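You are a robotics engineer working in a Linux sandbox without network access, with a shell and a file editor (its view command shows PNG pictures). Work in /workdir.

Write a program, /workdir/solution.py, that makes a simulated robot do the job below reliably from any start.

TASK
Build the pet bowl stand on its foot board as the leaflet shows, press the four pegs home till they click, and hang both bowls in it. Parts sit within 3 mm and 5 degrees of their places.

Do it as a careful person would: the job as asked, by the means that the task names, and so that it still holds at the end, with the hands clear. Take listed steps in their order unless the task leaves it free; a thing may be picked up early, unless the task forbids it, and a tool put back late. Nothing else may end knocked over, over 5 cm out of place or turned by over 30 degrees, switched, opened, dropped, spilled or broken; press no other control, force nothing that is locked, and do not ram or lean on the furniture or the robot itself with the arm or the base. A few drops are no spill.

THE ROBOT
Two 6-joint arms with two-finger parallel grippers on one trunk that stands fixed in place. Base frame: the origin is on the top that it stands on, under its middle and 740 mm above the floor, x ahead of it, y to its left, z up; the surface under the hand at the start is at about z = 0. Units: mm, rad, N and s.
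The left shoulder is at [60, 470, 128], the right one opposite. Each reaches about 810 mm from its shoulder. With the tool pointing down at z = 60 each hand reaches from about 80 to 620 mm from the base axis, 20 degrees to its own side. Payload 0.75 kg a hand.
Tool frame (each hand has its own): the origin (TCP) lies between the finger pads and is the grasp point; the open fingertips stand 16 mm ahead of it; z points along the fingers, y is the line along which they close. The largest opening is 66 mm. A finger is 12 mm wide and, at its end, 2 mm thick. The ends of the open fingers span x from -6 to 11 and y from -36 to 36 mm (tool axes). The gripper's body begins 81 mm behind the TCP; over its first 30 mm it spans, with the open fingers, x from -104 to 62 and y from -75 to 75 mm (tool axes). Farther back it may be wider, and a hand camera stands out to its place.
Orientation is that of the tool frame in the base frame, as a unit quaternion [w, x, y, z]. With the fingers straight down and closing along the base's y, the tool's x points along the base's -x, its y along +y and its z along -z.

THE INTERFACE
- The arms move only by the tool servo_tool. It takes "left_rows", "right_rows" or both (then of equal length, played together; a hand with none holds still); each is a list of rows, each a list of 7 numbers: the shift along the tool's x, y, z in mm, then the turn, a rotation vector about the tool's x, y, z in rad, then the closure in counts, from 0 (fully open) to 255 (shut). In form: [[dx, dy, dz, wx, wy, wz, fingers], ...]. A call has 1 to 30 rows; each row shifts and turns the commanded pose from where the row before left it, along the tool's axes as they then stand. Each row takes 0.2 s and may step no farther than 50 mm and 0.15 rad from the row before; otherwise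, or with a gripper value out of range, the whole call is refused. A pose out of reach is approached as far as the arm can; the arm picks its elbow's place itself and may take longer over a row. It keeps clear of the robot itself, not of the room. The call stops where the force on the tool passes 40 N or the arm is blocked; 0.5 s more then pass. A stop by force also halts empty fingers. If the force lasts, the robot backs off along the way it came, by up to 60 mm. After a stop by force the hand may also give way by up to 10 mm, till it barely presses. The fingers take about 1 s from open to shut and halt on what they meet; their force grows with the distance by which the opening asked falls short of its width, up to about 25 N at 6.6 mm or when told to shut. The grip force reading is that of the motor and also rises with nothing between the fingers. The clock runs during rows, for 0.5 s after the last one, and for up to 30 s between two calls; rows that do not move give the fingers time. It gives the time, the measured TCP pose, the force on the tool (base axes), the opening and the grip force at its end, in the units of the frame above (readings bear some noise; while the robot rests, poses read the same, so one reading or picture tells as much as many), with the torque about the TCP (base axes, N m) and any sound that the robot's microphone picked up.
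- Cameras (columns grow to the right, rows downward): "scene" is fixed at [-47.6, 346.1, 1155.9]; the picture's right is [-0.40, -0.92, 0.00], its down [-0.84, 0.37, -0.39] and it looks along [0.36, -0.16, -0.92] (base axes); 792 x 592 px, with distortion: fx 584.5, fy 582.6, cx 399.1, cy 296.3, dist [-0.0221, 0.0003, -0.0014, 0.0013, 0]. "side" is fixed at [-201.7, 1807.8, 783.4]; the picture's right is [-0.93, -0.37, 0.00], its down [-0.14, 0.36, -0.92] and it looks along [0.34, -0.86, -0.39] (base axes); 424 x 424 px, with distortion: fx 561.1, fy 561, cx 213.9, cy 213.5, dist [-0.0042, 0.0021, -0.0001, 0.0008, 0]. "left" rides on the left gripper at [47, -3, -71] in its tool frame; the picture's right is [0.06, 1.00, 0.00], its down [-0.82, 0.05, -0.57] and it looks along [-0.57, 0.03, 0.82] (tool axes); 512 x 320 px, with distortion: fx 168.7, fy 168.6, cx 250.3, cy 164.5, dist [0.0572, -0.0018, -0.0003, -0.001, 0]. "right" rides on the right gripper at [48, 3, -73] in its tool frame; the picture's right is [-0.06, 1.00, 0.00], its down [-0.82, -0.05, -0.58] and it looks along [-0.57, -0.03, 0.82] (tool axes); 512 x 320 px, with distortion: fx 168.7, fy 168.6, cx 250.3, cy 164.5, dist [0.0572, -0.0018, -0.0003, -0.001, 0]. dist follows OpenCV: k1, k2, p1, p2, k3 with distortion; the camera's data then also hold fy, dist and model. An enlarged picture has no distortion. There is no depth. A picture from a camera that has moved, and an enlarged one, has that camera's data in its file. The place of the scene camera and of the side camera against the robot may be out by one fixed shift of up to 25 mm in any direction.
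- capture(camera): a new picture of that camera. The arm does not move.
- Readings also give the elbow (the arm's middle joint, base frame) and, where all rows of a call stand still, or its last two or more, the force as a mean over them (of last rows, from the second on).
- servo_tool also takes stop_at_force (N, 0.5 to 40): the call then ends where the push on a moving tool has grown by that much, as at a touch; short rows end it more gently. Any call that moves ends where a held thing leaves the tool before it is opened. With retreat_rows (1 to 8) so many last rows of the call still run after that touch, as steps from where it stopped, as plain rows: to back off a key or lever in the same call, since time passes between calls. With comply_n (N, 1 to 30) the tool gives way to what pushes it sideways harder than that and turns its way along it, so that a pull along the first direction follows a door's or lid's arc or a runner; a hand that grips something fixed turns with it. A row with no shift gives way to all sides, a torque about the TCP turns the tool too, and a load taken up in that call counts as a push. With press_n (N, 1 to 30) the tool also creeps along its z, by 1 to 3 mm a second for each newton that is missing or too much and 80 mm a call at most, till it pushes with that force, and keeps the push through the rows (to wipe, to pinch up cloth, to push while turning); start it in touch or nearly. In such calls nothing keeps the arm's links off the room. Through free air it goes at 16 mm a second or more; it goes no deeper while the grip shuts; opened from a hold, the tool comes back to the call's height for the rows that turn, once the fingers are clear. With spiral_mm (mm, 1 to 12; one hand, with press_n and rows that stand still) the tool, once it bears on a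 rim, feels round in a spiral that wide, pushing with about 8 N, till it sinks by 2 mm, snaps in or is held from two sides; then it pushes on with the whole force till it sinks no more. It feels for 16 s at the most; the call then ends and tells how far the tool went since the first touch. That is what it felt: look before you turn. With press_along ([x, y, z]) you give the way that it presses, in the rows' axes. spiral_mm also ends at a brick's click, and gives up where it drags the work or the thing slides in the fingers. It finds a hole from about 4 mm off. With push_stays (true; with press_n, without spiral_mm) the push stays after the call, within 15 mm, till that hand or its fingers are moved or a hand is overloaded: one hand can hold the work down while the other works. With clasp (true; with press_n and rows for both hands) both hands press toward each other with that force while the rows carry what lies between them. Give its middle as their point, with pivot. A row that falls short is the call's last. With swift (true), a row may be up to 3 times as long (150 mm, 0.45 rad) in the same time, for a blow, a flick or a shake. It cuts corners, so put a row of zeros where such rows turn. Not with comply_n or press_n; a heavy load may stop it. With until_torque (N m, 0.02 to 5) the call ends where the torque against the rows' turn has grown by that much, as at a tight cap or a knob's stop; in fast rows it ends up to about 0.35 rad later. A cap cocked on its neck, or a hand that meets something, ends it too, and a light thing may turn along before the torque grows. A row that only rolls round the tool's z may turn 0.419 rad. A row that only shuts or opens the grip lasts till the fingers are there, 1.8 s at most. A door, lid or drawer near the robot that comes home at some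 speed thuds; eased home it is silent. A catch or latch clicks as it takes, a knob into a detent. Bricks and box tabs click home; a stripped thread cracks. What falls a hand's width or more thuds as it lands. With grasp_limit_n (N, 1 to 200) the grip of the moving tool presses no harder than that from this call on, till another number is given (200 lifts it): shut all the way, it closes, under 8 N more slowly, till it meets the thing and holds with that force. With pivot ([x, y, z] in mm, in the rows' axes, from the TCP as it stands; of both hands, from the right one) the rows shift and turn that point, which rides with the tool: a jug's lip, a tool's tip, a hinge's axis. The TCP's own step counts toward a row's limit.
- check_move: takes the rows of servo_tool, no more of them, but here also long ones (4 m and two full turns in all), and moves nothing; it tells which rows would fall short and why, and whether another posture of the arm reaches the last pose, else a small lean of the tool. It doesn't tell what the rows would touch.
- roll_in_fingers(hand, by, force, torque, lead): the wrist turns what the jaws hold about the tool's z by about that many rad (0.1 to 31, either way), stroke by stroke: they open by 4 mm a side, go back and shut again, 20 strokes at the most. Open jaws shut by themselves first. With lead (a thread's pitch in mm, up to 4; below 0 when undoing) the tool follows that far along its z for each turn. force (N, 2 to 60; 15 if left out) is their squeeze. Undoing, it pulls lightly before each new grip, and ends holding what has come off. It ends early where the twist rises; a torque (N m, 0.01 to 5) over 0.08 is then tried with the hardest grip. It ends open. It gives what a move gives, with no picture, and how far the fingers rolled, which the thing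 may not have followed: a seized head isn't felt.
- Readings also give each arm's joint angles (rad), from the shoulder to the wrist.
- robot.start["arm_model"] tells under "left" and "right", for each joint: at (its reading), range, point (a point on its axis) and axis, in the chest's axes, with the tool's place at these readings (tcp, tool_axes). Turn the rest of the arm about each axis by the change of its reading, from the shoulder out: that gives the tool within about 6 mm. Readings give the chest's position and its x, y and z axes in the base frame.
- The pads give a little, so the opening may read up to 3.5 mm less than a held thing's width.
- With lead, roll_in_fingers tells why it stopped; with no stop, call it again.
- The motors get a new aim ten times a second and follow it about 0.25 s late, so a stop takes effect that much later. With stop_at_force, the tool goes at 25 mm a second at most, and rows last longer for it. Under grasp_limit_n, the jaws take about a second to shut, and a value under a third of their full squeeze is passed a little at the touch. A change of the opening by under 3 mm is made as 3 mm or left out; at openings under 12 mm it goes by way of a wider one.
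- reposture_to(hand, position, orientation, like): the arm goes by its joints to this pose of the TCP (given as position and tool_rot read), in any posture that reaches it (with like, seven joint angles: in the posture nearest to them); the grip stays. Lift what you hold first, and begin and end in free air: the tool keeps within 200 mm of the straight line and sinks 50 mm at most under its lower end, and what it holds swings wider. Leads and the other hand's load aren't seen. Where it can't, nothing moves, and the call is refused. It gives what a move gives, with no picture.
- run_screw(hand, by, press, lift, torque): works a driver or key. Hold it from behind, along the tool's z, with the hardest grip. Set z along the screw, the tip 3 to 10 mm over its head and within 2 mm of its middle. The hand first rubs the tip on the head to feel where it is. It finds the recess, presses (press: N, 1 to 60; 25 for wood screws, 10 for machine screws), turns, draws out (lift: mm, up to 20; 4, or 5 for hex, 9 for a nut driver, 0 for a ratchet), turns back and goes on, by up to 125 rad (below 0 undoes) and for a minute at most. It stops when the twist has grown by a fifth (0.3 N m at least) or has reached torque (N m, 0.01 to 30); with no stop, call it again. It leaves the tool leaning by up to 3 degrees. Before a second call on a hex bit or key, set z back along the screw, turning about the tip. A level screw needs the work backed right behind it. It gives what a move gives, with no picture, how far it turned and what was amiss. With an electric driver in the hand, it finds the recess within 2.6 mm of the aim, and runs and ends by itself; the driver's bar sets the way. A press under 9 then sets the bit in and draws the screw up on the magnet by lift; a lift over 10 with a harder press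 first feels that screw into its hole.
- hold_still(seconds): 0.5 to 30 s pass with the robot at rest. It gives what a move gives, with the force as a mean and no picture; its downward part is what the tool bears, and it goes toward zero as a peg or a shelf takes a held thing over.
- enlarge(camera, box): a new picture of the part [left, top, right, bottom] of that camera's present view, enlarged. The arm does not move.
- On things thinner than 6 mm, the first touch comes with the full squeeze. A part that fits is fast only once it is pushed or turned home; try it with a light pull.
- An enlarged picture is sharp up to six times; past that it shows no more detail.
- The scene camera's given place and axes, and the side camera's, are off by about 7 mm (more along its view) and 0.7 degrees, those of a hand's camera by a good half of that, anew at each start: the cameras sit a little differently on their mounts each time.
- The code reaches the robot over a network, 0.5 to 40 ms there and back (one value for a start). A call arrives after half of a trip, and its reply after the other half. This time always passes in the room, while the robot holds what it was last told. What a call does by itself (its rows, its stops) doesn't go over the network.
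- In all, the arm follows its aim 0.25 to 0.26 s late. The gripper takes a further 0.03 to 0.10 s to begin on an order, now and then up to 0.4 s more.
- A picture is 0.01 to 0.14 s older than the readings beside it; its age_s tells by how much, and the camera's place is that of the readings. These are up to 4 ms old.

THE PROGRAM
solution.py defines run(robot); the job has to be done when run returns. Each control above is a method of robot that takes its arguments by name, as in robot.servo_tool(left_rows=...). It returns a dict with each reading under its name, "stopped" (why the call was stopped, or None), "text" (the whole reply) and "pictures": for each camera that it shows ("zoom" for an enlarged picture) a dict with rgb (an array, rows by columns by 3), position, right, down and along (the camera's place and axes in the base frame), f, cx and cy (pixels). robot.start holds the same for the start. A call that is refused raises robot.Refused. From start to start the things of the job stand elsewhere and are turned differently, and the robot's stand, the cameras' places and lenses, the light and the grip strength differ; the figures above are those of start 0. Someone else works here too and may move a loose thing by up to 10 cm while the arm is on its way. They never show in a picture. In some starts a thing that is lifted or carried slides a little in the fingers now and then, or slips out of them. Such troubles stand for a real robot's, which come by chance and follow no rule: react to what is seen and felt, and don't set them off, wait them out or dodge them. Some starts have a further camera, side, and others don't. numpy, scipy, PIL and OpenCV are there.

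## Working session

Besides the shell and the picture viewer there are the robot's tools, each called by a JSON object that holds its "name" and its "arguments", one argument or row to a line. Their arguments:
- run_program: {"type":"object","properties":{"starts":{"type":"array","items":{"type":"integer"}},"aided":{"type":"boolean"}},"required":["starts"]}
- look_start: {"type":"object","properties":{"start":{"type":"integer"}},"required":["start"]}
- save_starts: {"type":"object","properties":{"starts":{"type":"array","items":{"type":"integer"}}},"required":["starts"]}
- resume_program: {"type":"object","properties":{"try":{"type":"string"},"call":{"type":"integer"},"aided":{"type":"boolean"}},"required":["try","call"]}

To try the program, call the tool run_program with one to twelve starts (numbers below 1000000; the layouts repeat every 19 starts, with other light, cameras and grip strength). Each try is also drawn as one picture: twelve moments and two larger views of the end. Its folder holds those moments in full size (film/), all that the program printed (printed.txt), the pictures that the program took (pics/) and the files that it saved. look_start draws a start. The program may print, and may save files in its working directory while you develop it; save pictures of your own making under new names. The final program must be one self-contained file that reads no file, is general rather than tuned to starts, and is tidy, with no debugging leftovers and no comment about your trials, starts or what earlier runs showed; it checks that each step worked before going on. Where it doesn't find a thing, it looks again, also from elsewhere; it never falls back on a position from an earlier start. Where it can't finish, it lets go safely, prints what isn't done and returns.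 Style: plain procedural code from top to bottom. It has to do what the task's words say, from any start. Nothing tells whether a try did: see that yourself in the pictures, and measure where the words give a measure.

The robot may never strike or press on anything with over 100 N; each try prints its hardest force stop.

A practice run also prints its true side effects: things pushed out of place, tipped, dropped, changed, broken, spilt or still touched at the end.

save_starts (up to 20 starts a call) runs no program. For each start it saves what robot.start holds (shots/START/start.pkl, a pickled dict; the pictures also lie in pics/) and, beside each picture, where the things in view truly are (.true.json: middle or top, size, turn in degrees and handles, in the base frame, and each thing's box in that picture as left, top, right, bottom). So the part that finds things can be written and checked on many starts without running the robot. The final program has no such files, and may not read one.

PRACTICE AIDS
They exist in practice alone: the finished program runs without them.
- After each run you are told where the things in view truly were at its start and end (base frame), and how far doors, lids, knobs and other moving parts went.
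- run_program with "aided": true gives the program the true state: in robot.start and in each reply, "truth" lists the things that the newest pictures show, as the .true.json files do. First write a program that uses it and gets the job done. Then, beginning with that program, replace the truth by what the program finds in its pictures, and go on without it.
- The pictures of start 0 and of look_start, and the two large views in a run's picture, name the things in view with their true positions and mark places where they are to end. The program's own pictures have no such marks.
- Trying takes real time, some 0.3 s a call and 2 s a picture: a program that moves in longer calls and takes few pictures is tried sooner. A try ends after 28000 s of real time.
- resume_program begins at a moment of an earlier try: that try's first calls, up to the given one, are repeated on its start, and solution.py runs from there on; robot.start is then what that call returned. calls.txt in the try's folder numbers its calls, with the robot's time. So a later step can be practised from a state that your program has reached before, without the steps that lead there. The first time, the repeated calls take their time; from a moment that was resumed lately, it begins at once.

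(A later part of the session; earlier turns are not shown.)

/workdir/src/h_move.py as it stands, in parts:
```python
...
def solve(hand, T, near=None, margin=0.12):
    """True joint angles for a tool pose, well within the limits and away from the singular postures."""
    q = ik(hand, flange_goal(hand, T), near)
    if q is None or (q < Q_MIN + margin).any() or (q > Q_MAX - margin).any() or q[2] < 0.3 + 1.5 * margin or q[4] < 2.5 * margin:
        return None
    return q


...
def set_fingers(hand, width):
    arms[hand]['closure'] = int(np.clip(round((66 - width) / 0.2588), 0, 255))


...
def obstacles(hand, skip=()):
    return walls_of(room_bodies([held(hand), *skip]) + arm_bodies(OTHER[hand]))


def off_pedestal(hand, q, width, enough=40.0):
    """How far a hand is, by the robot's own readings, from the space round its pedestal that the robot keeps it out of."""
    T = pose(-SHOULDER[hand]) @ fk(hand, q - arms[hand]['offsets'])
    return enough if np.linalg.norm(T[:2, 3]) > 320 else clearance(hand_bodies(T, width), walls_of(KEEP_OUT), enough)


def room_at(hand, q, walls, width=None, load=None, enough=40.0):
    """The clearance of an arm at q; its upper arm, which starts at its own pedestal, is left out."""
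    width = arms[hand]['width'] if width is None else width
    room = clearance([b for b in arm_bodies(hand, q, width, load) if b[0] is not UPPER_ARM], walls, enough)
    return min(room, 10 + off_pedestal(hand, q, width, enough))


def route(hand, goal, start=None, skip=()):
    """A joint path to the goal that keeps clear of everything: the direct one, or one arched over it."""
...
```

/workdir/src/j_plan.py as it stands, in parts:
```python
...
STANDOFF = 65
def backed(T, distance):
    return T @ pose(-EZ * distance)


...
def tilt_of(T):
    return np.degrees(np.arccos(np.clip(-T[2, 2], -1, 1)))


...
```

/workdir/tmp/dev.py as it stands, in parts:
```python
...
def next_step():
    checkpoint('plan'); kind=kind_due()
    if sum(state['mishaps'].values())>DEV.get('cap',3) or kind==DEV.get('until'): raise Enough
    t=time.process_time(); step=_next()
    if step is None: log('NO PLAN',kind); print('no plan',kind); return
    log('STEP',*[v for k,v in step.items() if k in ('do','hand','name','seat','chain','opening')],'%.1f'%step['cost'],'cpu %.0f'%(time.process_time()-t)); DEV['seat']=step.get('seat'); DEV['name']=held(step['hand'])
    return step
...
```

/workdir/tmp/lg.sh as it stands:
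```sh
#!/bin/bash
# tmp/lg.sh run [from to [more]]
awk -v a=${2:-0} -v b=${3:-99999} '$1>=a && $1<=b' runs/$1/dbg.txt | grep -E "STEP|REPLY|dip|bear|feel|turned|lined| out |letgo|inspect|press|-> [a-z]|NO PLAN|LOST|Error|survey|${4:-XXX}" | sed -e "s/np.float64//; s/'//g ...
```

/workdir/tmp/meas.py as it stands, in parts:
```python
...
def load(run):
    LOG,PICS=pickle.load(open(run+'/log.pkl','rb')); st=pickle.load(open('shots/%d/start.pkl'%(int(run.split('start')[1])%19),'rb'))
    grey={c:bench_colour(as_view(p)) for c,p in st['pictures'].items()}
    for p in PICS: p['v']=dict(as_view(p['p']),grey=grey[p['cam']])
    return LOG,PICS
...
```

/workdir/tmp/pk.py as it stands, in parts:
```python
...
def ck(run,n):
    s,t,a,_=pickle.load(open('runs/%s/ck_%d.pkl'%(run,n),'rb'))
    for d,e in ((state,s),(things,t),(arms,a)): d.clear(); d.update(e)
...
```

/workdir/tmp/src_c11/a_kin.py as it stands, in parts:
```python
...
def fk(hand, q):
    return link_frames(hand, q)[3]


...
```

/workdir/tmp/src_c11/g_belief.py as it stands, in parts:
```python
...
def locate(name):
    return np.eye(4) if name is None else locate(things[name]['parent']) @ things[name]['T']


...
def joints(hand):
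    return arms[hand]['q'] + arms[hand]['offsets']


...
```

```bash
cd /workdir && ls runs | grep 037; tmp/lg.sh 037_start218 | head -70; grep -n "KEEP_OUT\|PEDESTAL" src/*.py
```

```text
037_start209
037_start211
037_start214
037_start216
037_start218
037_start221
037_start222
037_start223
037_start224
037_start225
037_start226
037_start227
 14 15 enter . board . . -> board 
 14 15 enter . holder . . -> holder 
 14 15 enter . end rail . . -> end rail 1 
 14 15 enter . long rail . . -> long rail 1 
 15 15 enter . leg . . -> leg 1 
 16 15 enter . top . . -> top 
 16 15 enter . long rail . . -> long rail 2 
 17 15 enter . cross rail . . -> cross rail 
 17 15 enter . leg . . -> leg 2 
 18 15 enter . leg . . -> leg 3 
 19 15 enter . leg . . -> leg 4 
 20 15 enter . end rail . . -> end rail 2 
 20 15 enter . bowl . . -> bowl 1 
 20 15 enter . bowl . . -> bowl 2 
 20 15 enter . peg . . -> peg 1 
 20 15 enter . peg . . -> peg 2 
 20 15 enter . peg . . -> peg 3 
 20 15 enter . peg . . -> peg 4 
 20 15 survey . -> . cpu 8.0
 55 75 STEP pick right leg 4 58 [(right, 58), (left, 7)] 1.0 cpu 1
 65 87 STEP pass right [(right, 68), (left, 34)] 1.0 cpu 1
 80 109 STEP place left 2 57.1 [(left, 68)] 0.0 cpu 0
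 95 124 lined 0.0 tilt 1 [[1.5 -0.9 20.5]] [-0.8 -0.5 0.2]
 96 125 dip 8.2 [[-2.0 0.0 12.4]] [-0. 1.3 0.2] F [0.2, 0.1, 2.2]
 98 125 out [0] 0 [[-0.6 0.0 12.3]] [-0. 0.2 0.2]
101 127 out [0] 0 [[-0.4 -0.2 3.0]] [ 0.2 0.3 -0.3]
104 129 out [0] 0 [[-0.3 -0.3 0.7]] [0.2 0.8 0.1]
104 129 letgo [[-0.3 -0.3 0.7]] [0.2 0.8 0.1] F [0.4, 1.0, 18.4]
110 133 inspect True [[-0.4 -0.4 0.3]] [-0.1 0.7 -0.3] sd [0.3 0.2 0.3 0.2 0.3 0.6]
113 133 STEP pick right leg 3 58 [(right, 58), (left, 7)] 1.0 cpu 1
125 151 STEP pass right [(right, 68), (left, 7)] 1.0 cpu 1
139 171 STEP place left 1 57.1 [(left, 68)] -0.1 cpu 0
155 191 lined 0.0 tilt 1 [[-0.7 -0.9 19.8]] [ 0.3 0.4 -0.3]
156 193 dip 7.5 [[0.2 1.0 11.3]] [ 1.4 0.1 -0.3] F [0.2, 0.9, 2.5]
158 193 out [0] 0 [[0.1 0.0 11.5]] [ 0.6 0. -0.3]
161 194 out [0] 0 [[-0.0 -0.1 1.7]] [ 0.2 -0.1 0.1]
164 196 out [0] 0 [[-0.1 -0.1 1.6]] [ 0.1 0.1 -0.1]
164 196 letgo [[-0.1 -0.1 1.6]] [ 0.1 0.1 -0.1] F [0.9, 0.7, 16.3]
170 200 inspect True [[-0.2 -0.4 1.7]] [-0.3 -0. -0.1] sd [0.3 0.3 0.5 0.4 0.3 0.6]
181 213 dip 4.0 [[-0.2 -0.3 1.6]] [-0.2 -0. -0.1] F [-0.4, 6.1, 6.7]
182 215 bear 8 None short [ 0.9 0.7 -2.3] tilt 0 F [0.1, -3.4, 20.0]
183 217 bear 16 None short [ 1.2 -0.1 -2.3] tilt 0 F [-0.4, -4.7, 31.5]
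185 220 pressed left
187 220 inspect True [[-0.0 -0.2 1.7]] [-0.1 -0.1 -0. ] sd [0.3 0.3 0.7 0.4 0.3 0.8]
196 228 dip 4.0 [[-0.2 -0.2 1.6]] [-0. -0.1 -0.1] F [0.5, 4.7, 3.9]
197 229 bear 8 None short [ 0.6 0.4 -2. ] tilt 0 F [0.0, -3.5, 21.4]
198 231 bear 16 None short [ 0.8 0.2 -1.9] tilt 0 F [0.0, -6.6, 31.0]
200 234 pressed left
202 234 inspect True [[-0.1 -0.2 1.6]] [-0. -0.1 -0.2] sd [0.3 0.3 0.7 0.4 0.3 0.8]
211 242 dip 4.0 [[-0.2 -0.2 1.6]] [ 0. -0. -0.2] F [-0.6, 5.3, 1.9]
212 244 bear 8 None short [ 0.8 0.2 -2. ] tilt 0 F [0.8, -3.4, 21.6]
213 245 bear 16 None short [ 1. -0.2 -1.8] tilt 0 F [1.9, -4.8, 27.8]
215 249 pressed left
217 249 inspect True [[-0.1 -0.2 1.6]] [-0. -0.1 -0.1] sd [0.3 0.3 0.7 0.4 0.3 0.8]
225 255 dip 4.0 [[-0.3 -0.1 1.5]] [ 0.1 0. -0. ] F [0.6, -0.6, 3.9]
226 257 bear 8 None short [-0. -0.3 -2. ] tilt 0 F [-0.6, -2.9, 21.2]
227 258 bear 16 None short [ 0.2 -0.4 -1.9] tilt 0 F [-0.3, -3.6, 24.0]
229 262 pressed left
229 262 make_sure left leg 3 1 -> does not go home cpu 4.0
229 262 place . -> does not go home cpu 6.7
241 276 survey -> . cpu 2.0
241 276 STEP pick left leg 3 58 [(left, 7)] 0.2 cpu 0
253 301 STEP place left 4 57.1 [(left, 68)] 0.0 cpu 0
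267 317 lined 0.0 tilt 1 [[-1.0 0.5 19.8]] [-0.3 -0.6 -0.2]
268 319 dip 7.5 [[-0.3 0.9 16.4]] [-0.8 -1. -0.4] F [-5.4, 5.4, 8.6]
269 320 dip 4.1 [[-0.2 1.4 16.3]] [-0.8 -1. -0.4] F [-4.9, 4.3, 10.8]
271 320 out [1] 0 [[-0.4 -0.3 16.5]] [-2.2 -1. -0.4]
272 320 REPLY servo_tool [the left tool went since the first touch: [1.2, -1.1, -7.2], stopped in row 2 (left hand): it sank and bears again, or is he
273 325 feel 5 6 None 4.9 s [[-0.4 1.6 9.7]] [-1.8 -1.7 -0.4] F [-1.9, 1.3, -1.0]
280 328 out [0] 0 [[0.2 -0.5 0.7]] [-0.4 -0.2 -0.1]
src/b_solid.py:60:PEDESTAL = [(box(-58, 58, -58, 58, -128, 35, 999), np.eye(4)), (box(-220, -60, -70, 70, -128, -60, 999), np.eye(4))] + [
src/b_solid.py:62:KEEP_OUT = [(box(-112, 112, -22.3, 22.3, -128, -40, 999), turned(EZ, 22.5 * k)) for k in range(8)]
src/g_belief.py:124:    fixed = [(s, things[hand + ' base']['T'] @ pose(SHOULDER[hand]) @ U) for hand in SIDE for s, U in PEDESTAL]
src/h_move.py:190:    return enough if np.linalg.norm(T[:2, 3]) > 320 else clearance(hand_bodies(T, width), walls_of(KEEP_OUT), enough)
```

```bash
cd /workdir && grep -n "cross rail" runs/037_start218/dbg.txt | cut -c1-170 | tail -32; grep "no free" runs/037_start218/dbg.txt | cut -c1-200 | head; ls runs/037_start218/ck_* | tr '\n' ' '
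```

```text
23: 17    15    obs scene cross rail True 0.92 [ 0.1 -0.1  0.1  0.   0.   0. ] prior [1.3 1.2 0.7 0.1 0.1 1. ]
24: 17    15 enter . cross rail . . -> cross rail 
136: 69    95    obs left  cross rail False 0.60 [-0.  -0.4 -0.2  0.  -0.2  0.5] prior [1.5 1.4 1.4 0.2 0.3 0.4]
140: 71    97    obs left  cross rail False 0.69 [-0.1 -0.8 -0.4 -0.  -0.2  0.5] prior [1.4 1.4 1.4 0.2 0.3 0.4]
143: 73    99    obs left  cross rail True 0.73 [-0.1 -0.7 -0.1  0.  -0.1  0.5] prior [1.4 1.4 1.4 0.2 0.3 0.4]
153: 80   109    obs left  cross rail False 0.70 [-0.  -0.4 -0.2 -0.  -0.1  0.2] prior [0.6 0.7 0.6 0.2 0.2 0.3]
440:241   276    obs scene cross rail True 0.93 [ 0.1 -0.1  0.   0.   0.  -0. ] prior [0.4 0.3 0.4 0.1 0.1 0.3]
1356:627   679 STEP pick right cross rail 42 [('right', 0), ('left', 0)] 0.8 cpu 0
1359:629   685 close_in right cross rail . 42 -> no free way 
1362:629   685 STEP pick right cross rail 42 [('right', 5), ('left', 0)] 0.8 cpu 0
1364:629   685 close_in right cross rail . 42 -> no free way 
1367:629   685 STEP pick right cross rail 42 [('right', 1), ('left', 0)] 1.0 cpu 0
1369:629   685 close_in right cross rail . 42 -> no free way 
1372:629   685 STEP pick right cross rail 42 [('right', 6), ('left', 0)] 1.0 cpu 0
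1374:629   685 close_in right cross rail . 42 -> no free way 
1377:629   685 STEP pick right cross rail 42 [('right', 2), ('left', 0)] 1.0 cpu 0
1379:629   685 close_in right cross rail . 42 -> no free way 
1389:629   685   part cross rail [ 507.3 -252.4   10. ] [-0.  0.  1.] None 
629   685 travel right . -> no free way 
629   685 close_in right cross rail . 42 -> no free way 
629   685 pick . -> no free way 
629   685 travel right . -> no free way 
629   685 close_in right cross rail . 42 -> no free way 
629   685 pick . -> no free way 
629   685 travel right . -> no free way 
629   685 close_in right cross rail . 42 -> no free way 
629   685 pick . -> no free way 
629   685 travel right . -> no free way 
runs/037_start218/ck_113.pkl runs/037_start218/ck_125.pkl runs/037_start218/ck_139.pkl runs/037_start218/ck_241.pkl runs/037_start218/ck_253.pkl runs/037_start218/ck_289.pkl runs/037_start218/ck_300.pkl runs/037_start218/ck_314.pkl runs/037_start218/ck_352.pkl runs/037_start218/ck_355.pkl runs/037_start218/ck_365.pkl runs/037_start218/ck_379.pkl runs/037_start218/ck_416.pkl runs/037_start218/ck_430.pkl runs/037_start218/ck_481.pkl runs/037_start218/ck_493.pkl runs/037_start218/ck_536.pkl runs/037_start218/ck_547.pkl runs/037_start218/ck_55.pkl runs/037_start218/ck_584.pkl runs/037_start218/ck_595.pkl runs/037_start218/ck_627.pkl runs/037_start218/ck_629.pkl runs/037_start218/ck_65.pkl runs/037_start218/ck_80.pkl 
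```

```bash
cd /workdir && cat src/j_plan.py
```

```text
# ---------------------------------------------------------------- where the parts belong, and how they can be held

def seat_table():
    """The seats in the leaflet's order: pose on the board, depth of the fit, and the points of earlier seats that take the part."""
    seats = []

    def add(kind, x, y, z, yaw, depth, mates):
        seats.append(dict(kind=kind, T=pose((x, y, z)) @ turned(EZ, yaw), depth=depth, mates=[(m, np.r_[p, z]) for m, p in mates]))

    add('board', 0, 0, 0, 0, 0, [])
    for (x, y), yaw in zip(CORNERS, (0, 270, 90, 180)):
        add('leg', x, y, 48.7, yaw, 16.8, [(0, (x - 20, y)), (0, (x + 20, y))])
    for y, yaw, legs in ((-66, 0, (1, 3)), (66, 180, (2, 4))):
        add('long rail', 0, y, 88.2, yaw, 28, zip(legs, [(-134, y), (134, y)]))
    for x, legs in ((-145, (1, 2)), (145, (3, 4))):
        add('end rail', x, 0, 88.2, 90, 28, zip(legs, [(x, -55), (x, 55)]))
    add('cross rail', 0, 0, 92.2, 90, 20, [(5, (0, -61)), (6, (0, 61))])
    add('top', 0, 0, 109.2, 0, 0, enumerate(CORNERS, 1))
    for x, y in CORNERS:
        add('peg', x, y, 107.2, 0, 30, [(10, (x - 20, y)), (10, (x + 20, y))])
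    for x, y in BOWL_HOLES:
        add('bowl', x, y, 98.2, 0, 38, [(10, (x - 20, y)), (10, (x + 20, y))])
    return seats


SEATS = seat_table()
PINCH, FINGERTIP = np.array([4.3, 0, 10]), np.array([4.3, 0, 16.3])
SPINS = [rot(EZ * k * np.pi / 12) for k in range(24)]
ALIKE = {'end rail': HALF_TURNS, 'cross rail': HALF_TURNS, 'top': HALF_TURNS, 'peg': SPINS, 'bowl': SPINS}
BARS = ('leg', 'long rail', 'end rail', 'cross rail')
LET_GO_ABOVE = {'peg': 10, 'bowl': 26.5}
LEEWAY = {'leg': 2.5, 'long rail': (9, 4), 'end rail': (9, 4), 'cross rail': (9, 4), 'top': 10, 'peg': 3, 'bowl': 8}
CENTRED = {'top': 1.0, 'bowl': 1.8}
PUSHES = {'leg': (8, 16), 'long rail': (5, 10), 'end rail': (5, 10), 'cross rail': (5, 10), 'peg': (10, 17, 24, 31), 'bowl': (4,)}


def seat_pose(index, foot=None):
    """Where a part has to go, given where the parts that take it (or just the one under a foot) really are."""
    seat, board = SEATS[index], locate('board')
    if any(m not in state['seated'] for m, _ in seat['mates']):
        return board @ seat['T']
    meant = np.array([p for _, p in seat['mates']])
    found = np.array([apply(inv(board) @ locate(state['seated'][m]) @ inv(SEATS[m]['T']), p) for m, p in seat['mates']])
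    a, b = meant - meant.mean(0), found - found.mean(0)
    yaw = np.arctan2(np.cross(a, b)[:, 2].sum(), (a * b).sum())
    used = slice(None) if foot is None or 'rail' not in seat['kind'] else [np.linalg.norm(meant - apply(seat['T'], foot), axis=1).argmin()]
    return board @ pose(found[used].mean(0), rot(EZ * yaw)) @ pose(-meant[used].mean(0)) @ seat['T']


def pinches(point, inward, across, width, pitches, cost=0.0):
    """Tool poses in a part's frame that pinch a point from one side, at some pitches and either way round."""
    return [dict(T=facing(point, inward, way * across) @ turned(EY, pitch) @ pose(-PINCH), width=width, cost=cost, roll=0.45)
            for way in (1, -1) for pitch in pitches]


def end_on(eye):
    """Tells if from this point, in a peg's frame, its head hides how its shaft points."""
    return unit(eye - 19 * EZ)[2] > 0.9


def grasp_list(kind):
    """The ways to hold a kind of part. A bowl hangs level only if the outer fingertip reaches its wall under the rim."""
    fan, grasps = (0, -20, 20, -35, 35), []
    if kind == 'leg':
        for across in (EX, EY):
            grasps += pinches((0, 0, 20), -EZ, across, 30, (0, -20, 20, -35, 35, -50, 50))
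            for way in (1, -1):
                grasps += pinches((0, 0, -17), way * np.cross(across, EZ), across, 30, fan)
    elif 'rail' in kind:
        height = SHAPES[kind]['half'][2]
        for x, cost in ((-18, 0), (18, 0), (-60, 0.5), (60, 0.5)) if kind == 'long rail' else ((0, 0), (-28, 0.4), (28, 0.4)):
            for way in (1, -1) if kind == 'long rail' else (1,):
                grasps += pinches((x, 0, way * (14 - height) / 2), -way * EZ, EY, 14, fan, cost)
                grasps += pinches((x, way * 3, 0), -way * EY, EZ, 2 * height, fan, cost)
    elif kind == 'top':
        grasps = pinches((0, 0, 2.5), -EZ, EX, 27.5, (0, -12, 12, -24, 24, -34, 34))
    elif kind == 'peg':
        for pitch in (0, 20, 42, 60, 80, 100, 120):
            grasps += [dict(g, T=g['T'] @ pose(-2.4 * EZ), cost=0.25 * end_on(apply(g['T'], HAND_CAMERA['centre'])))
                       for g in pinches((0, 0, 14.5), -EZ, EY, 18, (pitch, -pitch) if pitch else (0,)) if g['T'][1, 1] > 0]
    elif kind == 'bowl':
        lean = rot(EY * np.radians(31))
        grasps = [dict(g, roll=0.75) for g in pinches((50.7, 0, 6.1), -lean @ EZ, lean @ EX, 9, (0, -14, 14, -26, 26))]
    hull = walls_of(HULLS[kind])
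    return [g for g in grasps if clearance(hand_bodies(g['T'], 66)[8:], hull) > 6]


GRASPS = {kind: grasp_list(kind) for kind in SHAPES}


# ---------------------------------------------------------------- planning a part's way into its seat

STANDOFF = 65


def backed(T, distance):
    return T @ pose(-EZ * distance)


def raised(T, height):
    return pose(EZ * height) @ T


def tilt_of(T):
    return np.degrees(np.arccos(np.clip(-T[2, 2], -1, 1)))


def strain(q):
    """How awkward a posture is: stretched out, or with the wrist straight, folded or wrung."""
    return (3 * max(0, 0.95 - q[2]) + 2 * max(0, 0.7 - q[4]) + 3 * max(0, q[4] - 1.85)
            + 0.5 * max(0, abs(q[3]) - 0.8) + 0.2 * max(0, abs(q[5]) - 2))


def stances(hand, grasp, poses, lift, fuss):
    """The ways a hand can reach a part at one of these poses, back off and lift it, as (cost, pose's number, postures), best first."""
    found = []
    for i, P in enumerate(poses):
        T = P @ grasp['T']
        q = solve(hand, T) if tilt_of(T) < 53 and abs(T[2, 1]) < grasp['roll'] else None
        others = [] if q is None else [solve(hand, U, q, 0.07) for U in (backed(T, STANDOFF), raised(T, lift))]
        if others and all(o is not None and np.abs(o - q).max() < 0.8 for o in others):
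            cost = grasp['cost'] + fuss * (tilt_of(T) / 45) ** 2 + 2 * T[2, 1] ** 2 + max(map(strain, [q] + others))
            found.append((cost, i, [q] + others))
    return sorted(found, key=lambda f: f[0])


def crowding(hand, grasp, postures, walls):
    """The widest opening for which there is room at the postures, and what the lack of room costs."""
    bodies = [arm_bodies(hand, q, 66) for q in postures]
    body = min(clearance(b[1:2] + b[10:], walls, 22) for b in bodies)
    for extra in (28, 18, 11) if body > 7 else ():
        opening = min(66, grasp.get('span', grasp['width']) + extra)
        fingers = arm_bodies(hand, postures[0], opening)[2:10]
        tips, sides = clearance(fingers, walls, 8), clearance([(s, raised(T, 5)) for s, T in fingers], walls, 8)
        if tips > 0.3 and sides > min(4, extra / 5) and min(off_pedestal(hand, q, opening) for q in postures) > 3:
            return opening, (22 - body) / 20 + (28 - extra) / 30
    return None, np.inf


def best_stance(hand, grasp, poses, lift, fuss, walls):
    """The least costly stance for which there is room: (cost, pose's number, opening), or None."""
    best = None
    for cost, i, postures in stances(hand, grasp, poses, lift, fuss)[:12]:
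        if best is None or cost < best[0]:
            opening, more = crowding(hand, grasp, postures, walls)
            if opening and (best is None or cost + more < best[0]):
                best = cost + more, i, opening
    return best


def meeting(name, giver, held_by, taken_by, walls):
    """The cost of passing a part from one hand to the other, and its pose for that."""
    G = {giver: held_by['T'], OTHER[giver]: taken_by['T']}
    wide = [min(66, g['width'] + 24) for g in (held_by, taken_by)]
    room = min(clearance(hand_bodies(backed(held_by['T'], a), wide[0] if a else held_by['width']),
                         walls_of(hand_bodies(backed(taken_by['T'], b), wide[1])), 18) for a, b in ((0, 0), (0, 30), (5, 0), (30, 0)))
    across, down = G['right'][:3, 2] - G['left'][:3, 2], G['right'][:3, 2] + G['left'][:3, 2]
    if room < 8 or np.linalg.norm(across) < 0.5:
        return np.inf, None
    middle = (G['left'][:3, 3] + G['right'][:3, 3]) / 2
    centred, found = inv(facing(middle, -down + 1e-3 * G['left'][:3, 0], across)), []
    for x, y, z, pitch, roll in itertools.product((270, 350), (0, -70, 70), (220, 290), (0, -30, 25), (0, -20, 20)):
        M = pose((x, y, z)) @ turned(EY, pitch) @ turned(EX, roll) @ centred
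        qs = [(hand, solve(hand, backed(M @ G[hand], d), None, 0.15)) for hand in SIDE for d in (0, STANDOFF)]
        if all(q is not None for _, q in qs) and all(np.abs(qs[k][1] - qs[k + 1][1]).max() < 0.8 for k in (0, 2)):
            found.append((sum(strain(q) for _, q in qs) / 2 + z / 1000 + abs(pitch) / 300 + abs(roll) / 200, M, qs))
    for cost, M, qs in sorted(found, key=lambda f: f[0])[:25]:
        apart = clearance(arm_bodies(*qs[0], 66)[:2], walls_of(arm_bodies(*qs[2], 66)))
        if apart > 30 and clearance(part_bodies(name, M), walls) > 30 and all(room_at(hand, q, walls, 66) > 30 for hand, q in qs):
            return 0.8 + cost + (18 - room) / 15, M
    return np.inf, None


def over_ground(name, T):
    """Tells if a part at T is over what is known to be bench."""
    footprint = apply(T @ inv(locate(name)), corners_of(name))[:, :2]
    return all(cv2.pointPolygonTest(state['ground'], (float(x), float(y)), True) > -15 for x, y in footprint)


def free_spots(name, walls):
    """Poses in which a part could be put down on the bench, well clear of the rest."""
    rng, shape, spots = np.random.default_rng(len(state['mishaps'])), SHAPES[kind_of(name)], []
    rests = [rest @ pose(R=R) for rest in shape['rests'] for R in shape.get('twins', [np.eye(3)])]
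    for x, y, yaw in rng.uniform((130, -380, 0), (540, 600, 360), (3000, 3)):
        M = pose((x, y, 0)) @ turned(EZ, yaw) @ rests[len(spots) % len(rests)]
        if len(spots) < 200 + 40 * len(rests) and over_ground(name, M) and clearance(part_bodies(name, M), walls[1:], 30) >= 30:
            spots.append(M)
    return spots


def alike_turns(kind):
    return [pose(R=R) for R in ALIKE.get(kind, [np.eye(3)])]


def empty_seats(kind):
    return [index for index, seat in enumerate(SEATS) if seat['kind'] == kind and index not in state['seated']]


def loose_parts(*kinds):
    return [name for name in parts(*kinds) if not things[name]['lost'] and name not in state['seated'].values()]


def still_to_come(kind):
    """The solids of the parts that are yet to be built in before those of a kind."""
    first = [seat['kind'] for seat in SEATS].index(kind)
    return [(s, seat_pose(i) @ U) for i in range(first) if i not in state['seated'] for s, U in HULLS[SEATS[i]['kind']]]


def shunned(*key):
    return state['mishaps'].get(key, 0)


def tipped(kind, grasp):
    """A grasp leant over about a bar's length, to come at it past something; the shutting fingers roll the bar square to them."""
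    G, thickness, found = backed(grasp['T'], 3.5), np.sum(np.sort(SHAPES[kind]['half'])[:2]) * 2 - grasp['width'], []
    for lean in np.radians((12, -12, 22, -22)):
        roll = pose(R=rot(lean * (EZ if kind == 'leg' else EX)))
        found.append(dict(grasp, T=roll @ G, rolls=inv(G) @ roll @ G, span=grasp['width'] * np.cos(lean) + thickness * abs(np.sin(lean)),
                          cost=grasp['cost'] + 0.7 + abs(lean)))
    return found


def ways_to_pick(name, walls):
    """For each hand and grasp with which a part can be picked up: the cost and the step."""
    kind, found = kind_of(name), {}
    turns, cramped = alike_turns(kind), kind in BARS and clearance(part_bodies(name), walls[1:], 70) < 70
    for hand, (g, square) in itertools.product(SIDE, enumerate(GRASPS[kind])):
        near = np.linalg.norm((locate(name)[:3, 3] - SHOULDER[hand])[:2]) < 260
        for grasp in [square] + (tipped(kind, square) if cramped and near else []):
            best = best_stance(hand, grasp, [locate(name) @ S for S in turns], 50, 0.4, walls)
            if best:
                found[hand, g] = best[0] + shunned(name, hand, g) + shunned(name), dict(
                    do='pick', hand=hand, name=name, grasp=dict(grasp, T=turns[best[1]] @ grasp['T']), opening=best[2], blame=(name, hand, g))
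                break
    return found


def ways_to_place(kind, grasps, nodes, walls):
    """The same for putting a part of a kind into an empty seat. Awkward seats are favoured, as they only get harder."""
    found, turns = {}, alike_turns(kind)
    for index in empty_seats(kind):
        poses = [raised(seat_pose(index), LET_GO_ABOVE.get(kind, 0)) @ S for S in turns]
        options = {node: best_stance(node[0], grasps[node[1]], poses, SEATS[index]['depth'] + 30, 1.5, walls) for node in nodes}
        options = {node: best for node, best in options.items() if best}
        for node, (cost, i, opening) in options.items():
            cost += shunned(index, node[0]) - 1.5 * min(options.values())[0]
            if node not in found or cost < found[node][0]:
                found[node] = cost, dict(do='place', hand=node[0], seat=index, turn=inv(turns[i]), opening=opening, blame=(index, node[0]))
    return found


def hemmed_in(name):
    """Tells if a part lies so close to the board that the growing stand will put it out of reach."""
    later = walls_of(still_to_come(kind_of(name)), 8)
    return (clearance(part_bodies(name), later, 200) < 200 and not ways_to_pick(name, np.concatenate([walls_of(room_bodies([name])), later])))


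def plan(names, squeeze=0):
    """The first step of the best way to bring one of these like parts into a seat, or None if there is no way.

    A way is a chain of (hand, grasp), linked by passing the part on or by putting it down. A part whose turn has not
    come yet is only put down where it will be easy to get. With squeeze, the hands may come so much closer to things."""
    name, kind = names[0], kind_of(names[0])
    grasps, turns, holder, later = list(GRASPS[kind]), alike_turns(kind), things[name]['parent'], still_to_come(kind)

    def around(skip, more=()):
        walls = walls_of(room_bodies(skip) + list(more), -squeeze)
        walls[0, :, 3] -= 0.8 * squeeze
        return walls

    room = around([name] if holder or len(names) == 1 else [], later)
    nodes, starts = list(itertools.product(SIDE, range(len(grasps)))), {}
    if holder:
        grasps.append(dict(grasps[0], T=inv(things[name]['T']), width=arms[holder]['width'], cost=0))
        starts[holder, len(grasps) - 1] = 0, None
    for other in () if holder else names:
        for node, option in ways_to_pick(other, around([other])).items():
            starts[node] = min(option, starts.get(node, option), key=lambda o: o[0])
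    ends = ways_to_place(kind, grasps, nodes + list(starts) * bool(holder), room)
    spots = functools.cache(lambda: free_spots(name, room))

    @functools.cache
    def on_bench(node):
        found = {}
        for cost, i, postures in stances(node[0], grasps[node[1]], [M @ S for M in spots() for S in turns], 50, 0.4):
            found.setdefault(i // len(turns), (cost, i % len(turns), postures))
        return found

    @functools.cache
    def room_on_bench(node, i):
        return crowding(node[0], grasps[node[1]], on_bench(node)[i][2], room)

    @functools.cache
    def link(a, b):
        options = [(np.inf, None)]
        for S in turns if a[0] != b[0] and kind in BARS and not later else ():
            taken_by = dict(grasps[b[1]], T=S @ grasps[b[1]]['T'])
            cost, M = meeting(name, a[0], grasps[a[1]], taken_by, room)
            options.append((cost, dict(do='pass', hand=a[0], at=M, grasp=taken_by, blame=(kind, b))))
        shared = sorted(on_bench(a).keys() & on_bench(b).keys(), key=lambda i: on_bench(a)[i][0] + on_bench(b)[i][0])
        for i in shared[:20]:
            cost = 0.8 + on_bench(a)[i][0] + on_bench(b)[i][0]
            if cost < min(option[0] for option in options) and room_on_bench(a, i)[0]:
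                options.append((cost + room_on_bench(a, i)[1] + room_on_bench(b, i)[1], dict(
                    do='put down', hand=a[0], at=spots()[i] @ turns[on_bench(a)[i][1]], opening=room_on_bench(a, i)[0], blame=(kind, b))))
        cost, step = min(options, key=lambda option: option[0])
        return cost + shunned(kind, b) + 0.4 * things[name]['handled'], step

    best = min([(starts[a][0] + ends[a][0], [a]) for a in starts if a in ends and not later], default=(np.inf, None))
    chains = [(starts[a][0] + ends[b][0] + 1.0, [a, b]) for a in starts for b in ends if a != b or later]
    for relay in (False, True):
        if relay:
            chains = [(starts[a][0] + ends[b][0] + grasps[m[1]]['cost'] + 2.0, [a, m, b]) for a in starts for b in ends for m in nodes]
        before = link.cache_info().currsize
        for bound, chain in sorted(chains, key=lambda c: c[0]):
            if bound >= best[0] or link.cache_info().currsize - before > (40 if best[1] else 500):
                break
            cost = starts[chain[0]][0] + ends[chain[-1]][0]
            for a, b in zip(chain, chain[1:]):
                cost += link(a, b)[0] if cost < best[0] else 0
            if cost < best[0]:
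                best = cost, chain
    cost, chain = best
    return chain and dict(starts[chain[0]][1] or (link(*chain[:2]) if len(chain) > 1 else ends[chain[0]])[1], cost=cost, chain=chain)
```

```bash
cd /workdir && cat > tmp/t.py <<'E'
exec(open('tmp/pk.py').read())
ck('037_start218',627)
hand='right'
print(joints(hand),locate(hand)[:3,3],locate('cross rail')[:3,3], joints('left'))
step=next_step(); print({k:v for k,v in step.items() if k!='grasp'})
planned=locate('cross rail')@step['grasp']['T']
set_fingers(hand,step['opening'])
g=solve(hand,backed(planned,STANDOFF),None,0.05); print(g,planned[:3,3],tilt_of(planned))
walls=obstacles(hand)
print('ends',[room_at(hand,q,walls,66) for q in (joints(hand),g)])
for s in np.linspace(0,1,21):
    q=joints(hand)+s*(g-joints(hand)); print('%.2f'%s,fk(hand,q)[:3,3],'%.1f'%room_at(hand,q,walls,66),off_pedestal(hand,q,66))
print(route(hand,g) is not None)
ck('037_start218',629)
print(joints(hand),locate(hand)[:3,3],joints('left'))
walls=obstacles(hand)
print('ends',[room_at(hand,q,walls,66) for q in (joints(hand),g)])
for s in np.linspace(0,1,21):
    q=joints(hand)+s*(g-joints(hand)); print('%.2f'%s,fk(hand,q)[:3,3],'%.1f'%room_at(hand,q,walls,66),off_pedestal(hand,q,66))
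E
python3 tmp/t.py; sed -n 1345,1362p runs/037_start218/dbg.txt | cut -c1-200
```

```text
[-1.29 -1.03  1.92  0.89  2.25 -0.78] [ 172.8  -413.87  368.95] [ 507.33 -252.35   10.01] [ 0.62 -0.13  2.2   0.86  1.86  1.67]
{'do': 'pick', 'hand': 'right', 'name': 'cross rail', 'opening': 42, 'blame': ('cross rail', 'right', 0), 'cost': np.float64(0.7999681358157427), 'chain': [('right', 0), ('left', 0)]}
[0.47 0.55 1.26 0.   1.34 0.77] [ 511.42 -253.66   22.01] 0.012624103960395918
ends [40.0, 40.0]
0.00 [ 168.32 -409.14  367.  ] 40.0 40.0
0.05 [ 172.87 -427.29  372.15] 40.0 40.0
0.10 [ 180.97 -444.98  375.07] 40.0 40.0
0.15 [ 192.55 -461.6   375.73] 40.0 40.0
0.20 [ 207.44 -476.52  374.11] 40.0 40.0
0.25 [ 225.37 -489.16  370.24] 40.0 40.0
0.30 [ 245.97 -499.01  364.14] 40.0 40.0
0.35 [ 268.82 -505.61  355.84] 40.0 40.0
0.40 [ 293.38 -508.56  345.4 ] 40.0 40.0
0.45 [ 319.11 -507.57  332.89] 40.0 40.0
0.50 [ 345.39 -502.44  318.38] 40.0 40.0
0.55 [ 371.59 -493.06  301.95] 40.0 40.0
0.60 [ 397.06 -479.41  283.71] 40.0 40.0
0.65 [ 421.18 -461.57  263.73] 40.0 40.0
0.70 [ 443.3  -439.73  242.13] 40.0 40.0
0.75 [ 462.85 -414.16  219.01] 40.0 40.0
0.80 [ 479.26 -385.22  194.48] 40.0 40.0
0.85 [ 492.05 -353.34  168.64] 40.0 40.0
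0.90 [ 500.77 -319.02  141.6 ] 40.0 40.0
0.95 [ 505.07 -282.85  113.46] 40.0 40.0
1.00 [ 504.67 -245.43   84.34] 40.0 40.0
False
[-1.31 -1.03  1.92  0.89  2.25 -0.8 ] [ 173.93 -416.13  368.85] [-0.49 -0.69  2.05 -0.    1.6   0.01]
ends [40.0, 40.0]
0.00 [ 169.47 -411.39  366.89] 40.0 40.0
0.05 [ 173.57 -429.51  371.99] 40.0 40.0
0.10 [ 181.26 -447.24  374.85] 40.0 40.0
0.15 [ 192.48 -463.94  375.46] 40.0 40.0
0.20 [ 207.08 -478.98  373.8 ] 40.0 40.0
0.25 [ 224.79 -491.77  369.89] 40.0 40.0
0.30 [ 245.25 -501.76  363.75] 40.0 40.0
0.35 [ 268.01 -508.5   355.42] 40.0 40.0
0.40 [ 292.56 -511.57  344.96] 40.0 40.0
0.45 [ 318.32 -510.66  332.43] 40.0 40.0
0.50 [ 344.69 -505.56  317.91] 40.0 40.0
0.55 [ 371.02 -496.15  301.49] 40.0 40.0
0.60 [ 396.65 -482.41  283.26] 40.0 40.0
0.65 [ 420.92 -464.42  263.31] 40.0 40.0
0.70 [ 443.2  -442.35  241.74] 40.0 40.0
0.75 [ 462.89 -416.49  218.66] 40.0 40.0
0.80 [ 479.41 -387.18  194.18] 40.0 40.0
0.85 [ 492.26 -354.87  168.4 ] 40.0 40.0
0.90 [ 500.98 -320.09  141.43] 40.0 40.0
0.95 [ 505.22 -283.39  113.37] 40.0 40.0
1.00 [ 504.67 -245.43   84.34] 40.0 40.0
626   679    obs left  long rail 2 True 0.99 [ 0.2  0.2  0.1 -0.1 -0.   0.1] prior [0.5 0.5 0.5 0.4 0.2 0.2]
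627   679    obs left  board True 1.00 [ 0.2 -0.1 -0.  -0.  -0.1 -0. ] prior [0.4 0.4 0.5 0.1 0.1 0.2]
627   679    obs left  leg 1 True 0.87 [ 0.2  0.3  0.2 -0.   0.4  0.1] prior [0.4 0.2 0.4 0.3 0.2 0.5]
627   679    obs left  leg 4 True 0.96 [ 0.   0.2  0.4 -0.3  0.2 -0. ] prior [0.2 0.4 0.4 0.2 0.2 0.5]
627   679    obs left  end rail 1 True 0.94 [-0.2  0.2 -0.5  1.5  0.1 -0. ] prior [0.3 0.4 0.5 1.  0.6 0.3]
627   679   inspect True [[-0.3 1.8 -0.8] [-0.3 1.9 -0.8]] [ 3.3 -0.   0. ] sd [0.3 0.3 0.4 0.7 0.4 0.3]
627   679 astray end rail 1 7 -> False 
627   679 make_sure left end rail 1 7 -> None cpu 1.2
627   679 place . -> None cpu 3.1
627   679 SEATED
627   679 CHECKPOINT plan
627   679 STEP pick right cross rail 42 [('right', 0), ('left', 0)] 0.8 cpu 0
628   684 travel left . -> None 
629   685 travel right . -> no free way 
629   685 close_in right cross rail . 42 -> no free way 
629   685 pick . -> no free way 
629   685 CHECKPOINT plan
629   685 STEP pick right cross rail 42 [('right', 5), ('left', 0)] 0.8 cpu 0
```

```bash
cd /workdir && grep -n "Q_MAX =\|Q_MIN\b.*=" src/a_kin.py; cat src/i_map.py
```

```text
100:Q_MIN = np.array([-3.054, -1.815, 0.035, -3.054, -1.833, -3.054])
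101:Q_MAX = np.array([3.054, 1.222, 3.107, 3.054, 2.199, 3.054])


# ---------------------------------------------------------------- the survey, and getting to know the arms

WOOD = ['top', 'leg', 'long rail', 'end rail', 'cross rail']
AT_REST = (1e3, 1e3, 0.15), (0.1, 0.1, 1e3)


def begin(robot):
    """Sets up the filter from the first readings."""
    for table in (state, things, arms):
        table.clear()
    lenses = {camera: as_view(robot.start['pictures'][camera]) for camera in ('scene', 'left', 'right')}
    state.update(robot=robot, reply=robot.start, cov=np.zeros((0, 0)), lens=lenses, fixtures=[], seated={0: 'board'}, mishaps={}, clicks=0)
    for lens in lenses.values():
        lens['grey'] = bench_colour(lens)
    hang('scene camera', None, lenses['scene']['T'], doubt((14, 14, 18), 0.8))
    for hand in SIDE:
        q = read_joints(robot.start, hand)
        T, mount = fk(hand, q), inv(fk(hand, q)) @ lenses[hand]['T']
        arms[hand] = dict(q=q, offsets=np.zeros(6), mount=mount, width=robot.start[hand + '_gripper_width'], closure=0, aim=T, adrift=True,
                          lag=LAG_MEAN.copy(), **{'lag cov': np.array([np.diag(s ** 2) for s in LAG_SPREAD])})
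        hang(hand + ' base', None, np.eye(4), spread(np.eye(4), (6, 6, 3), (0.15, 0.15, 0.4), pose(SHOULDER[hand])))
        hang(hand + ' arm', hand + ' base', T, np.diag(np.radians([0.01, 0.4, 0.5, 2.2, 2.2, 2.2]) ** 2))
        hang(hand, hand + ' arm', np.eye(4), WOBBLE)
        hang(hand + ' camera', hand, mount, doubt((3.2, 3.2, 5.5), 0.5))
        hang(hand + ' fingers', hand, np.eye(4), doubt(0.01, 0.01))
    note_reply(robot.start)


def bench_picture():
    """The whole bench from the scene camera, put together from enlarged pictures."""
    lens = dict(state['lens']['scene'], T=locate('scene camera'))
    uv = project(lens, BENCH_GRID)
    uv, size = uv[in_picture(lens, uv)], np.array(lens['rgb'].shape[1::-1]) / 2.4
    lo, hi = uv.min(0), np.maximum(uv.max(0), uv.min(0) + size)
    starts = [np.linspace(a, b - s, int(np.ceil((b - a) / (s - 12)))) for a, b, s in zip(lo, hi, size)]
    boxes = [np.r_[c, c + size] for c in map(np.array, itertools.product(*starts)) if ((uv > c) & (uv < c + size)).all(1).any()]
    tiles = [as_view(state['robot'].enlarge(camera='scene', box=[int(v) for v in b])['pictures']['zoom']) for b in boxes]
    return dict(stitch(tiles), T=lens['T'], frame='scene camera', grey=lens['grey'])


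def level_of(base):
    return corners_of(base)[:, 2].max() if base else 0.0


def unexplained(view, base=None):
    """The pixels of the bench, or of a part that others may lie on, that no known part covers."""
    area = np.zeros(view['rgb'].shape[:2], np.uint8)
    paint(area, view, corners_of(base, 30) if base else BENCH_GRID, 1)
    for name in parts():
        if not things[name]['lost'] and level_of(name) > level_of(base) + 3:
            paint(area, view, hull_points(kind_of(name), locate(name)), 0)
    for body, T in state['fixtures']:
        paint(area, view, apply(T, body['skin']), 0)
    return area


def missing(kind):
    """The names of a kind's parts whose place is not known."""
    names = [f'{kind} {i + 1}' if SHAPES[kind]['count'] > 1 else kind for i in range(SHAPES[kind]['count'])]
    return [name for name in names if name not in things or things[name]['lost']]


def enter(view, kind, T, rest):
    """Enters a part found at T, where it must lie as rest does but for a level shift and turn."""
    name, camera = missing(kind)[0], locate(view['frame'])
    cov = spread(T, (1, 1, 30), 1e-3, facing(T[:3, 3], T[:3, 3] - camera[:3, 3], EY)) + spread(T, 1e-3, (2, 2, 1))
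    hang(name, view['frame'], inv(camera) @ T, cov, kind=kind, lost=False, lead=0.0, handled=0)
    rehang(name, None, 0)
    turn = (T @ inv(rest))[:3, :3]
    level = pose(T[:3, 3] * [1, 1, 0], rot(EZ * np.arctan2(turn[1, 0] - turn[0, 1], turn[0, 0] + turn[1, 1]))) @ rest
    expect(name, None, level, spread(level, *AT_REST) + (kind == 'peg') * doubt(0.3, 2))
    observe(view, name)
    return name


def settle_twin(view, name):
    """Turns a part's frame so that its slots or its notch agree with the pictures so far; tells if it had to."""
    view['T'], shape, walls = locate(view['frame']), SHAPES[kind_of(name)], screens(view, name)
    poses = [locate(name) @ pose(R=R) for R in shape['twins']]
    scores = np.array([edge_support(view, shape, T, walls) if kind_of(name) == 'leg' else notch_support(view, T, walls) for T in poses])
    scores[0] += things[name]['lead']
    turn_frame(name, pose(R=shape['twins'][scores.argmax()]))
    things[name]['lead'] = np.diff(np.sort(scores))[-1]
    return scores.argmax() > 0


def turn_frame(name, turn):
    at, A = things[name]['at'], adjoint(inv(turn))
    things[name]['T'] = things[name]['T'] @ turn
    state['cov'][at] = A @ state['cov'][at]
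    state['cov'][:, at] = state['cov'][:, at] @ A.T


def find_standing_pegs(view):
    """Pegs in their holder show as dark heads over its holes."""
    view['T'] = locate(view['frame'])
    T, ring = locate('holder'), np.array(ring_points(EZ * 20, 6.5, (0, 90)))[:, :3]
    bare = np.median(sample(view['rgb'], project(view, apply(T, [(x, 0, 10) for x in (-80, -44, 0, 44, 80)]))), 0)
    for x, y in HOLDER_HOLES:
        U = pose(apply(T, (x, y, 0)) * [1, 1, 0] + EZ * 25)
        head = np.median(sample(view['rgb'], project(view, apply(U, ring))), 0)
        known = any(gap(locate(name), U)[0] < 10 for name in parts('peg') if not things[name]['lost'])
        if head[1] < 0.65 * bare[1] and missing('peg') and not known:
            enter(view, 'peg', U, pose(EZ * 25))


def gather(view, kinds, base=None):
    """Enters the missing parts of these kinds that a picture from above shows lying on the bench, or on a part."""
    kinds = [kind for kind in kinds if missing(kind)]
    if kinds:
        view.update(T=locate(view['frame']), backdrop=None)
        loose = min(1.0, np.trace(relative(view['frame'], None)[2][3:5, 3:5]) / np.radians(1) ** 2)
        for hit in find_parts(view, kinds, unexplained(view, base), level_of(base), loose):
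            bodies = [(s, hit['T'] @ U) for s, U in HULLS[hit['kind']]]
            if missing(hit['kind']) and (not base or clearance(bodies, walls_of(room_bodies())) > -5):
                name = enter(view, hit['kind'], locate(view['frame']) @ hit['seen'], hit['rest'])
                if 'twins' in SHAPES[hit['kind']]:
                    close = take_picture('scene', corners_of(name, 5))
                    observe(close, name)
                    settle_twin(close, name)


def stand_shape():
    """Once rails hide the board's edges, the stand is known by the wooden parts built in, as one shape."""
    built = [SEATS[index] for index in state['seated'] if SEATS[index]['kind'] in WOOD]
    if len(built) > 4:
        spans = [np.sort(apply(seat['T'], np.outer((-1, 1), SHAPES[seat['kind']]['half'])).round(1), 0) for seat in built]
        return dict(block_shape([span.clip((-999, -999, 12)).T.ravel() for span in spans]), material='pine', half=SHAPES['board']['half'])


def survey(posture=PARKED):
    """With the arms out of the way, checks the stand and the loose parts and looks for those that are missing."""
    withdraw(posture)
    view = bench_picture()
    for name in parts():
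        if name == 'board':
            recheck(view, name, spread(locate(name), (50, 50, 0), (0, 0, 12)), stand_shape())
        elif not things[name]['lost'] and things[name]['parent'] is None and observe(view, name) is False:
            things[name]['lost'] = True
    for kinds in (['board'], ['holder'], WOOD, ['bowl']):
        gather(view, kinds)
    if not missing('holder'):
        find_standing_pegs(view)
    gather(view, ['peg'])
    state['fixtures'] = state['fixtures'] or find_leaflet(view, unexplained(view))
    return view


def note_ground():
    """Where the bench ends is not known, but it is under the robot, under the parts as they first lie, and between them."""
    points = np.vstack(list(SHOULDER.values()) + [corners_of(name) for name in parts()])
    state['ground'] = cv2.convexHull(points[:, :2].astype(np.float32))


def viewpoint(hand, target, distance, avoid=()):
    """A posture from which a hand's camera sees a point clear of the fingers, unlike the postures to avoid."""
    rng, walls, best = np.random.default_rng(len(avoid)), obstacles(hand), None
    mount = things[hand + ' camera']['T'][:3, 3]
    for _ in range(300):
        toward = unit(target - SHOULDER[hand])
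        T = facing((0, 0, 0), toward * rng.uniform(0, 1.2) - EZ + rng.normal(0, 0.45, 3), rng.normal(size=3))
        T[:3, 3] = target - T[:3, :3] @ (mount + unit([-0.15, 0, 1]) * distance * rng.uniform(0.9, 1.4))
        q = solve(hand, T, margin=0.2)
        if q is None or abs(q[3]) > 1.6 or T[2, 3] < 130 or T[2, 2] > -0.5:
            continue
        unlike = min([np.linalg.norm((q - other)[3:]) for other in avoid], default=0)
        cost = np.abs(q - joints(hand)).max() + np.linalg.norm(T[:3, 3] - target) / 200 - 2 * min(unlike, 1.3)
        if (best is None or cost < best[0]) and room_at(hand, q, walls, 66, load_of(hand)) > 30:
            best = cost, q
    return None if best is None else best[1]


def calibrate(hand):
    """Learns how a hand's camera sits, from its fingers, and how the arm misreads, from known parts; tells if that worked."""
    postures, good = [], 0
    own = sorted(parts(*WOOD), key=lambda name: np.linalg.norm(locate(name)[:3, 3] - SHOULDER[hand] - [250, 150 * SIDE[hand], 0]))
    for name in ['board', 'board'] + own[:1] + ['board'] * 3:
        q = viewpoint(hand, locate(name)[:3, 3], 260, postures)
        if q is None or travel(hand, q):
            continue
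        postures.append(q)
        view = take_picture(hand)
        if np.trace(relative(hand + ' camera', hand)[2][:3, :3]) > 0.5:
            for width in (14, 34):
                shape = finger_shape(grip(hand, width))
                observe(dict(take_picture(hand), open=view['rgb']), hand + ' fingers', shape, 0.75)
            grip(hand, 66)
        if observe(view, name, least=0.7):
            good += 1
            for other in nearby(hand, 5):
                if other != name:
                    observe(view, other, least=0.7)
        if good == 3:
            break
    withdraw(RESTING, [hand])
    return good >= 2
```

```bash
cd /workdir && awk '$1>=584 && $1<=627' runs/037_start218/dbg.txt | grep -v " obs " | cut -c1-220 | head -40; python3 - <<'E'
import pickle,numpy as np
c=pickle.load(open('runs/037_start218/calls.pkl','rb'))
last=None
for n,(k,kw,r) in enumerate(c,1):
    if n>=580 and 'right_joint angles' in r:
        q=np.array(r['right_joint angles'])
        if last is None or abs(q-last).max()>.02: print(n,k,q,r['right_position'],r.get('stopped'),[x for x in r if 'reach' in x], len(kw.get('right_rows',[])))
        last=q
E
```

```text
584   630   inspect True [[-1.1 -1.3 0.1] [-1.5 -1.4 -0.4]] [-3.3  0.3 -0.1] sd [0.5 0.3 0.3 0.8 0.5 0.3]
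584   630 astray end rail 2 8 -> False 
584   630 make_sure left end rail 2 8 -> None cpu 0.5
584   630 place . -> None cpu 4.1
584   630 SEATED
584   630 CHECKPOINT plan
584   630 STEP pick left end rail 1 42 [('left', 0)] -0.0 cpu 0
585   636 travel right . -> None 
586   639 travel left . -> None 
588   640 slide left . 0.4 -> None 
590   642 slide left . 0.1 -> None 
592   643   settle True 1 [-0.9  0.3 -3.  -0.1  0.2  0.1] -> [ 0.3  1.1  1.   0.2 -0.3 -0.1]
592   643 close_in left end rail 1 . 42 -> None 
593   644 grip left 0 -> 12.9 
593   644 take left end rail 1 . -> True 
594   646 slide left . 0.3 -> None 
595   646 pick . -> None 
595   646 CHECKPOINT plan
595   646 STEP place left 7 40.9 [('left', 60)] 0.0 cpu 0
596   652 travel left . -> None 
598   655 travel right . -> fell short 
598   655 watch right end rail 1 7 . -> False 
601   658 slide left . 0.1 -> None 
601   658   slid  [[-3.4 0.0 43.3] [-3.9 0.2 32.1]] [0.3 5.9 0.1] F [-0.6, -7.2, 1.1]
603   658 see_held end rail 1 7 . -> True 
604   659   settle True 1 [-0.4  0.6 -1.  -1.  -0.3 -0.1] -> [-0.   0.2  0.  -0.9 -0.4 -0.1]
605   659 see_held end rail 1 7 . -> True 
605   659   settle True 0 [ 0.2  0.3 -0.3 -0.9 -0.4 -0.1] -> [ 0.2  0.3 -0.3 -0.9 -0.4 -0.1]
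605   659   lined 54.0 tilt 5 [[-2.7 0.0 42.6] [-3.2 0.4 31.8]] [0.5 5.7 0.1]
605   659 hover left end rail 1 7 . . . -> None 
606   660   dip 8.8  [[-1.8 -0.2 29.5] [-2.0 0.2 22.7]] [-0.4  3.6  0.3] F [0.9, 1.6, 1.3]
607   660 see_held end rail 1 7 . 0.7 4 -> True 
607   660   out [1 0] 0 [[-1.7 -0.3 28.6] [-1.8 0.2 23.2]] [-0.4  2.9  0.3]
608   662 slide left . 0.1 -> None 
608   662   slid  [[-0.1 -0.8 32.6] [-0.4 -0.2 23.6]] [0.1 4.7 0.3] F [-0.9, -7.7, 1.1]
610   662 see_held end rail 1 7 . -> True 
614   666   settle True 4 [-1.2  1.3 -1.  -0.6 -0.1 -0.3] -> [-0.1 -0.3  1.  -0.8 -0.3 -0. ]
615   666 see_held end rail 1 7 . -> True 
615   666   settle True 0 [ 0.  -0.2  1.1 -0.8 -0.3  0. ] -> [ 0.  -0.2  1.1 -0.8 -0.3  0. ]
615   666   lined -54.0 tilt 4 [[1.8 0.1 30.4] [1.5 0.1 22.0]] [0.3 4.4 0. ]
580 servo_tool [ 1.415  0.346  0.     1.07  -0.351  1.438  1.562] [205.9, 22.3, 257.1] None [] 0
585 servo_tool [-0.567 -0.702  0.     2.044 -0.017  1.566 -0.089] [218.4, -575.1, 269.3] None [] 19
598 servo_tool [-1.154 -1.023  0.     1.916  0.785  2.14  -0.728] [168.7, -421.0, 363.0] None ['right hand out of reach, approached as far as the arm can'] 30
601 servo_tool [-1.278 -1.025  0.     1.916  0.822  2.208 -0.805] [168.3, -421.1, 363.8] None [] 0
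629 reposture_to [-1.311 -1.023  0.     1.915  0.829  2.218 -0.824] [169.0, -422.2, 364.2] None [] 0
```

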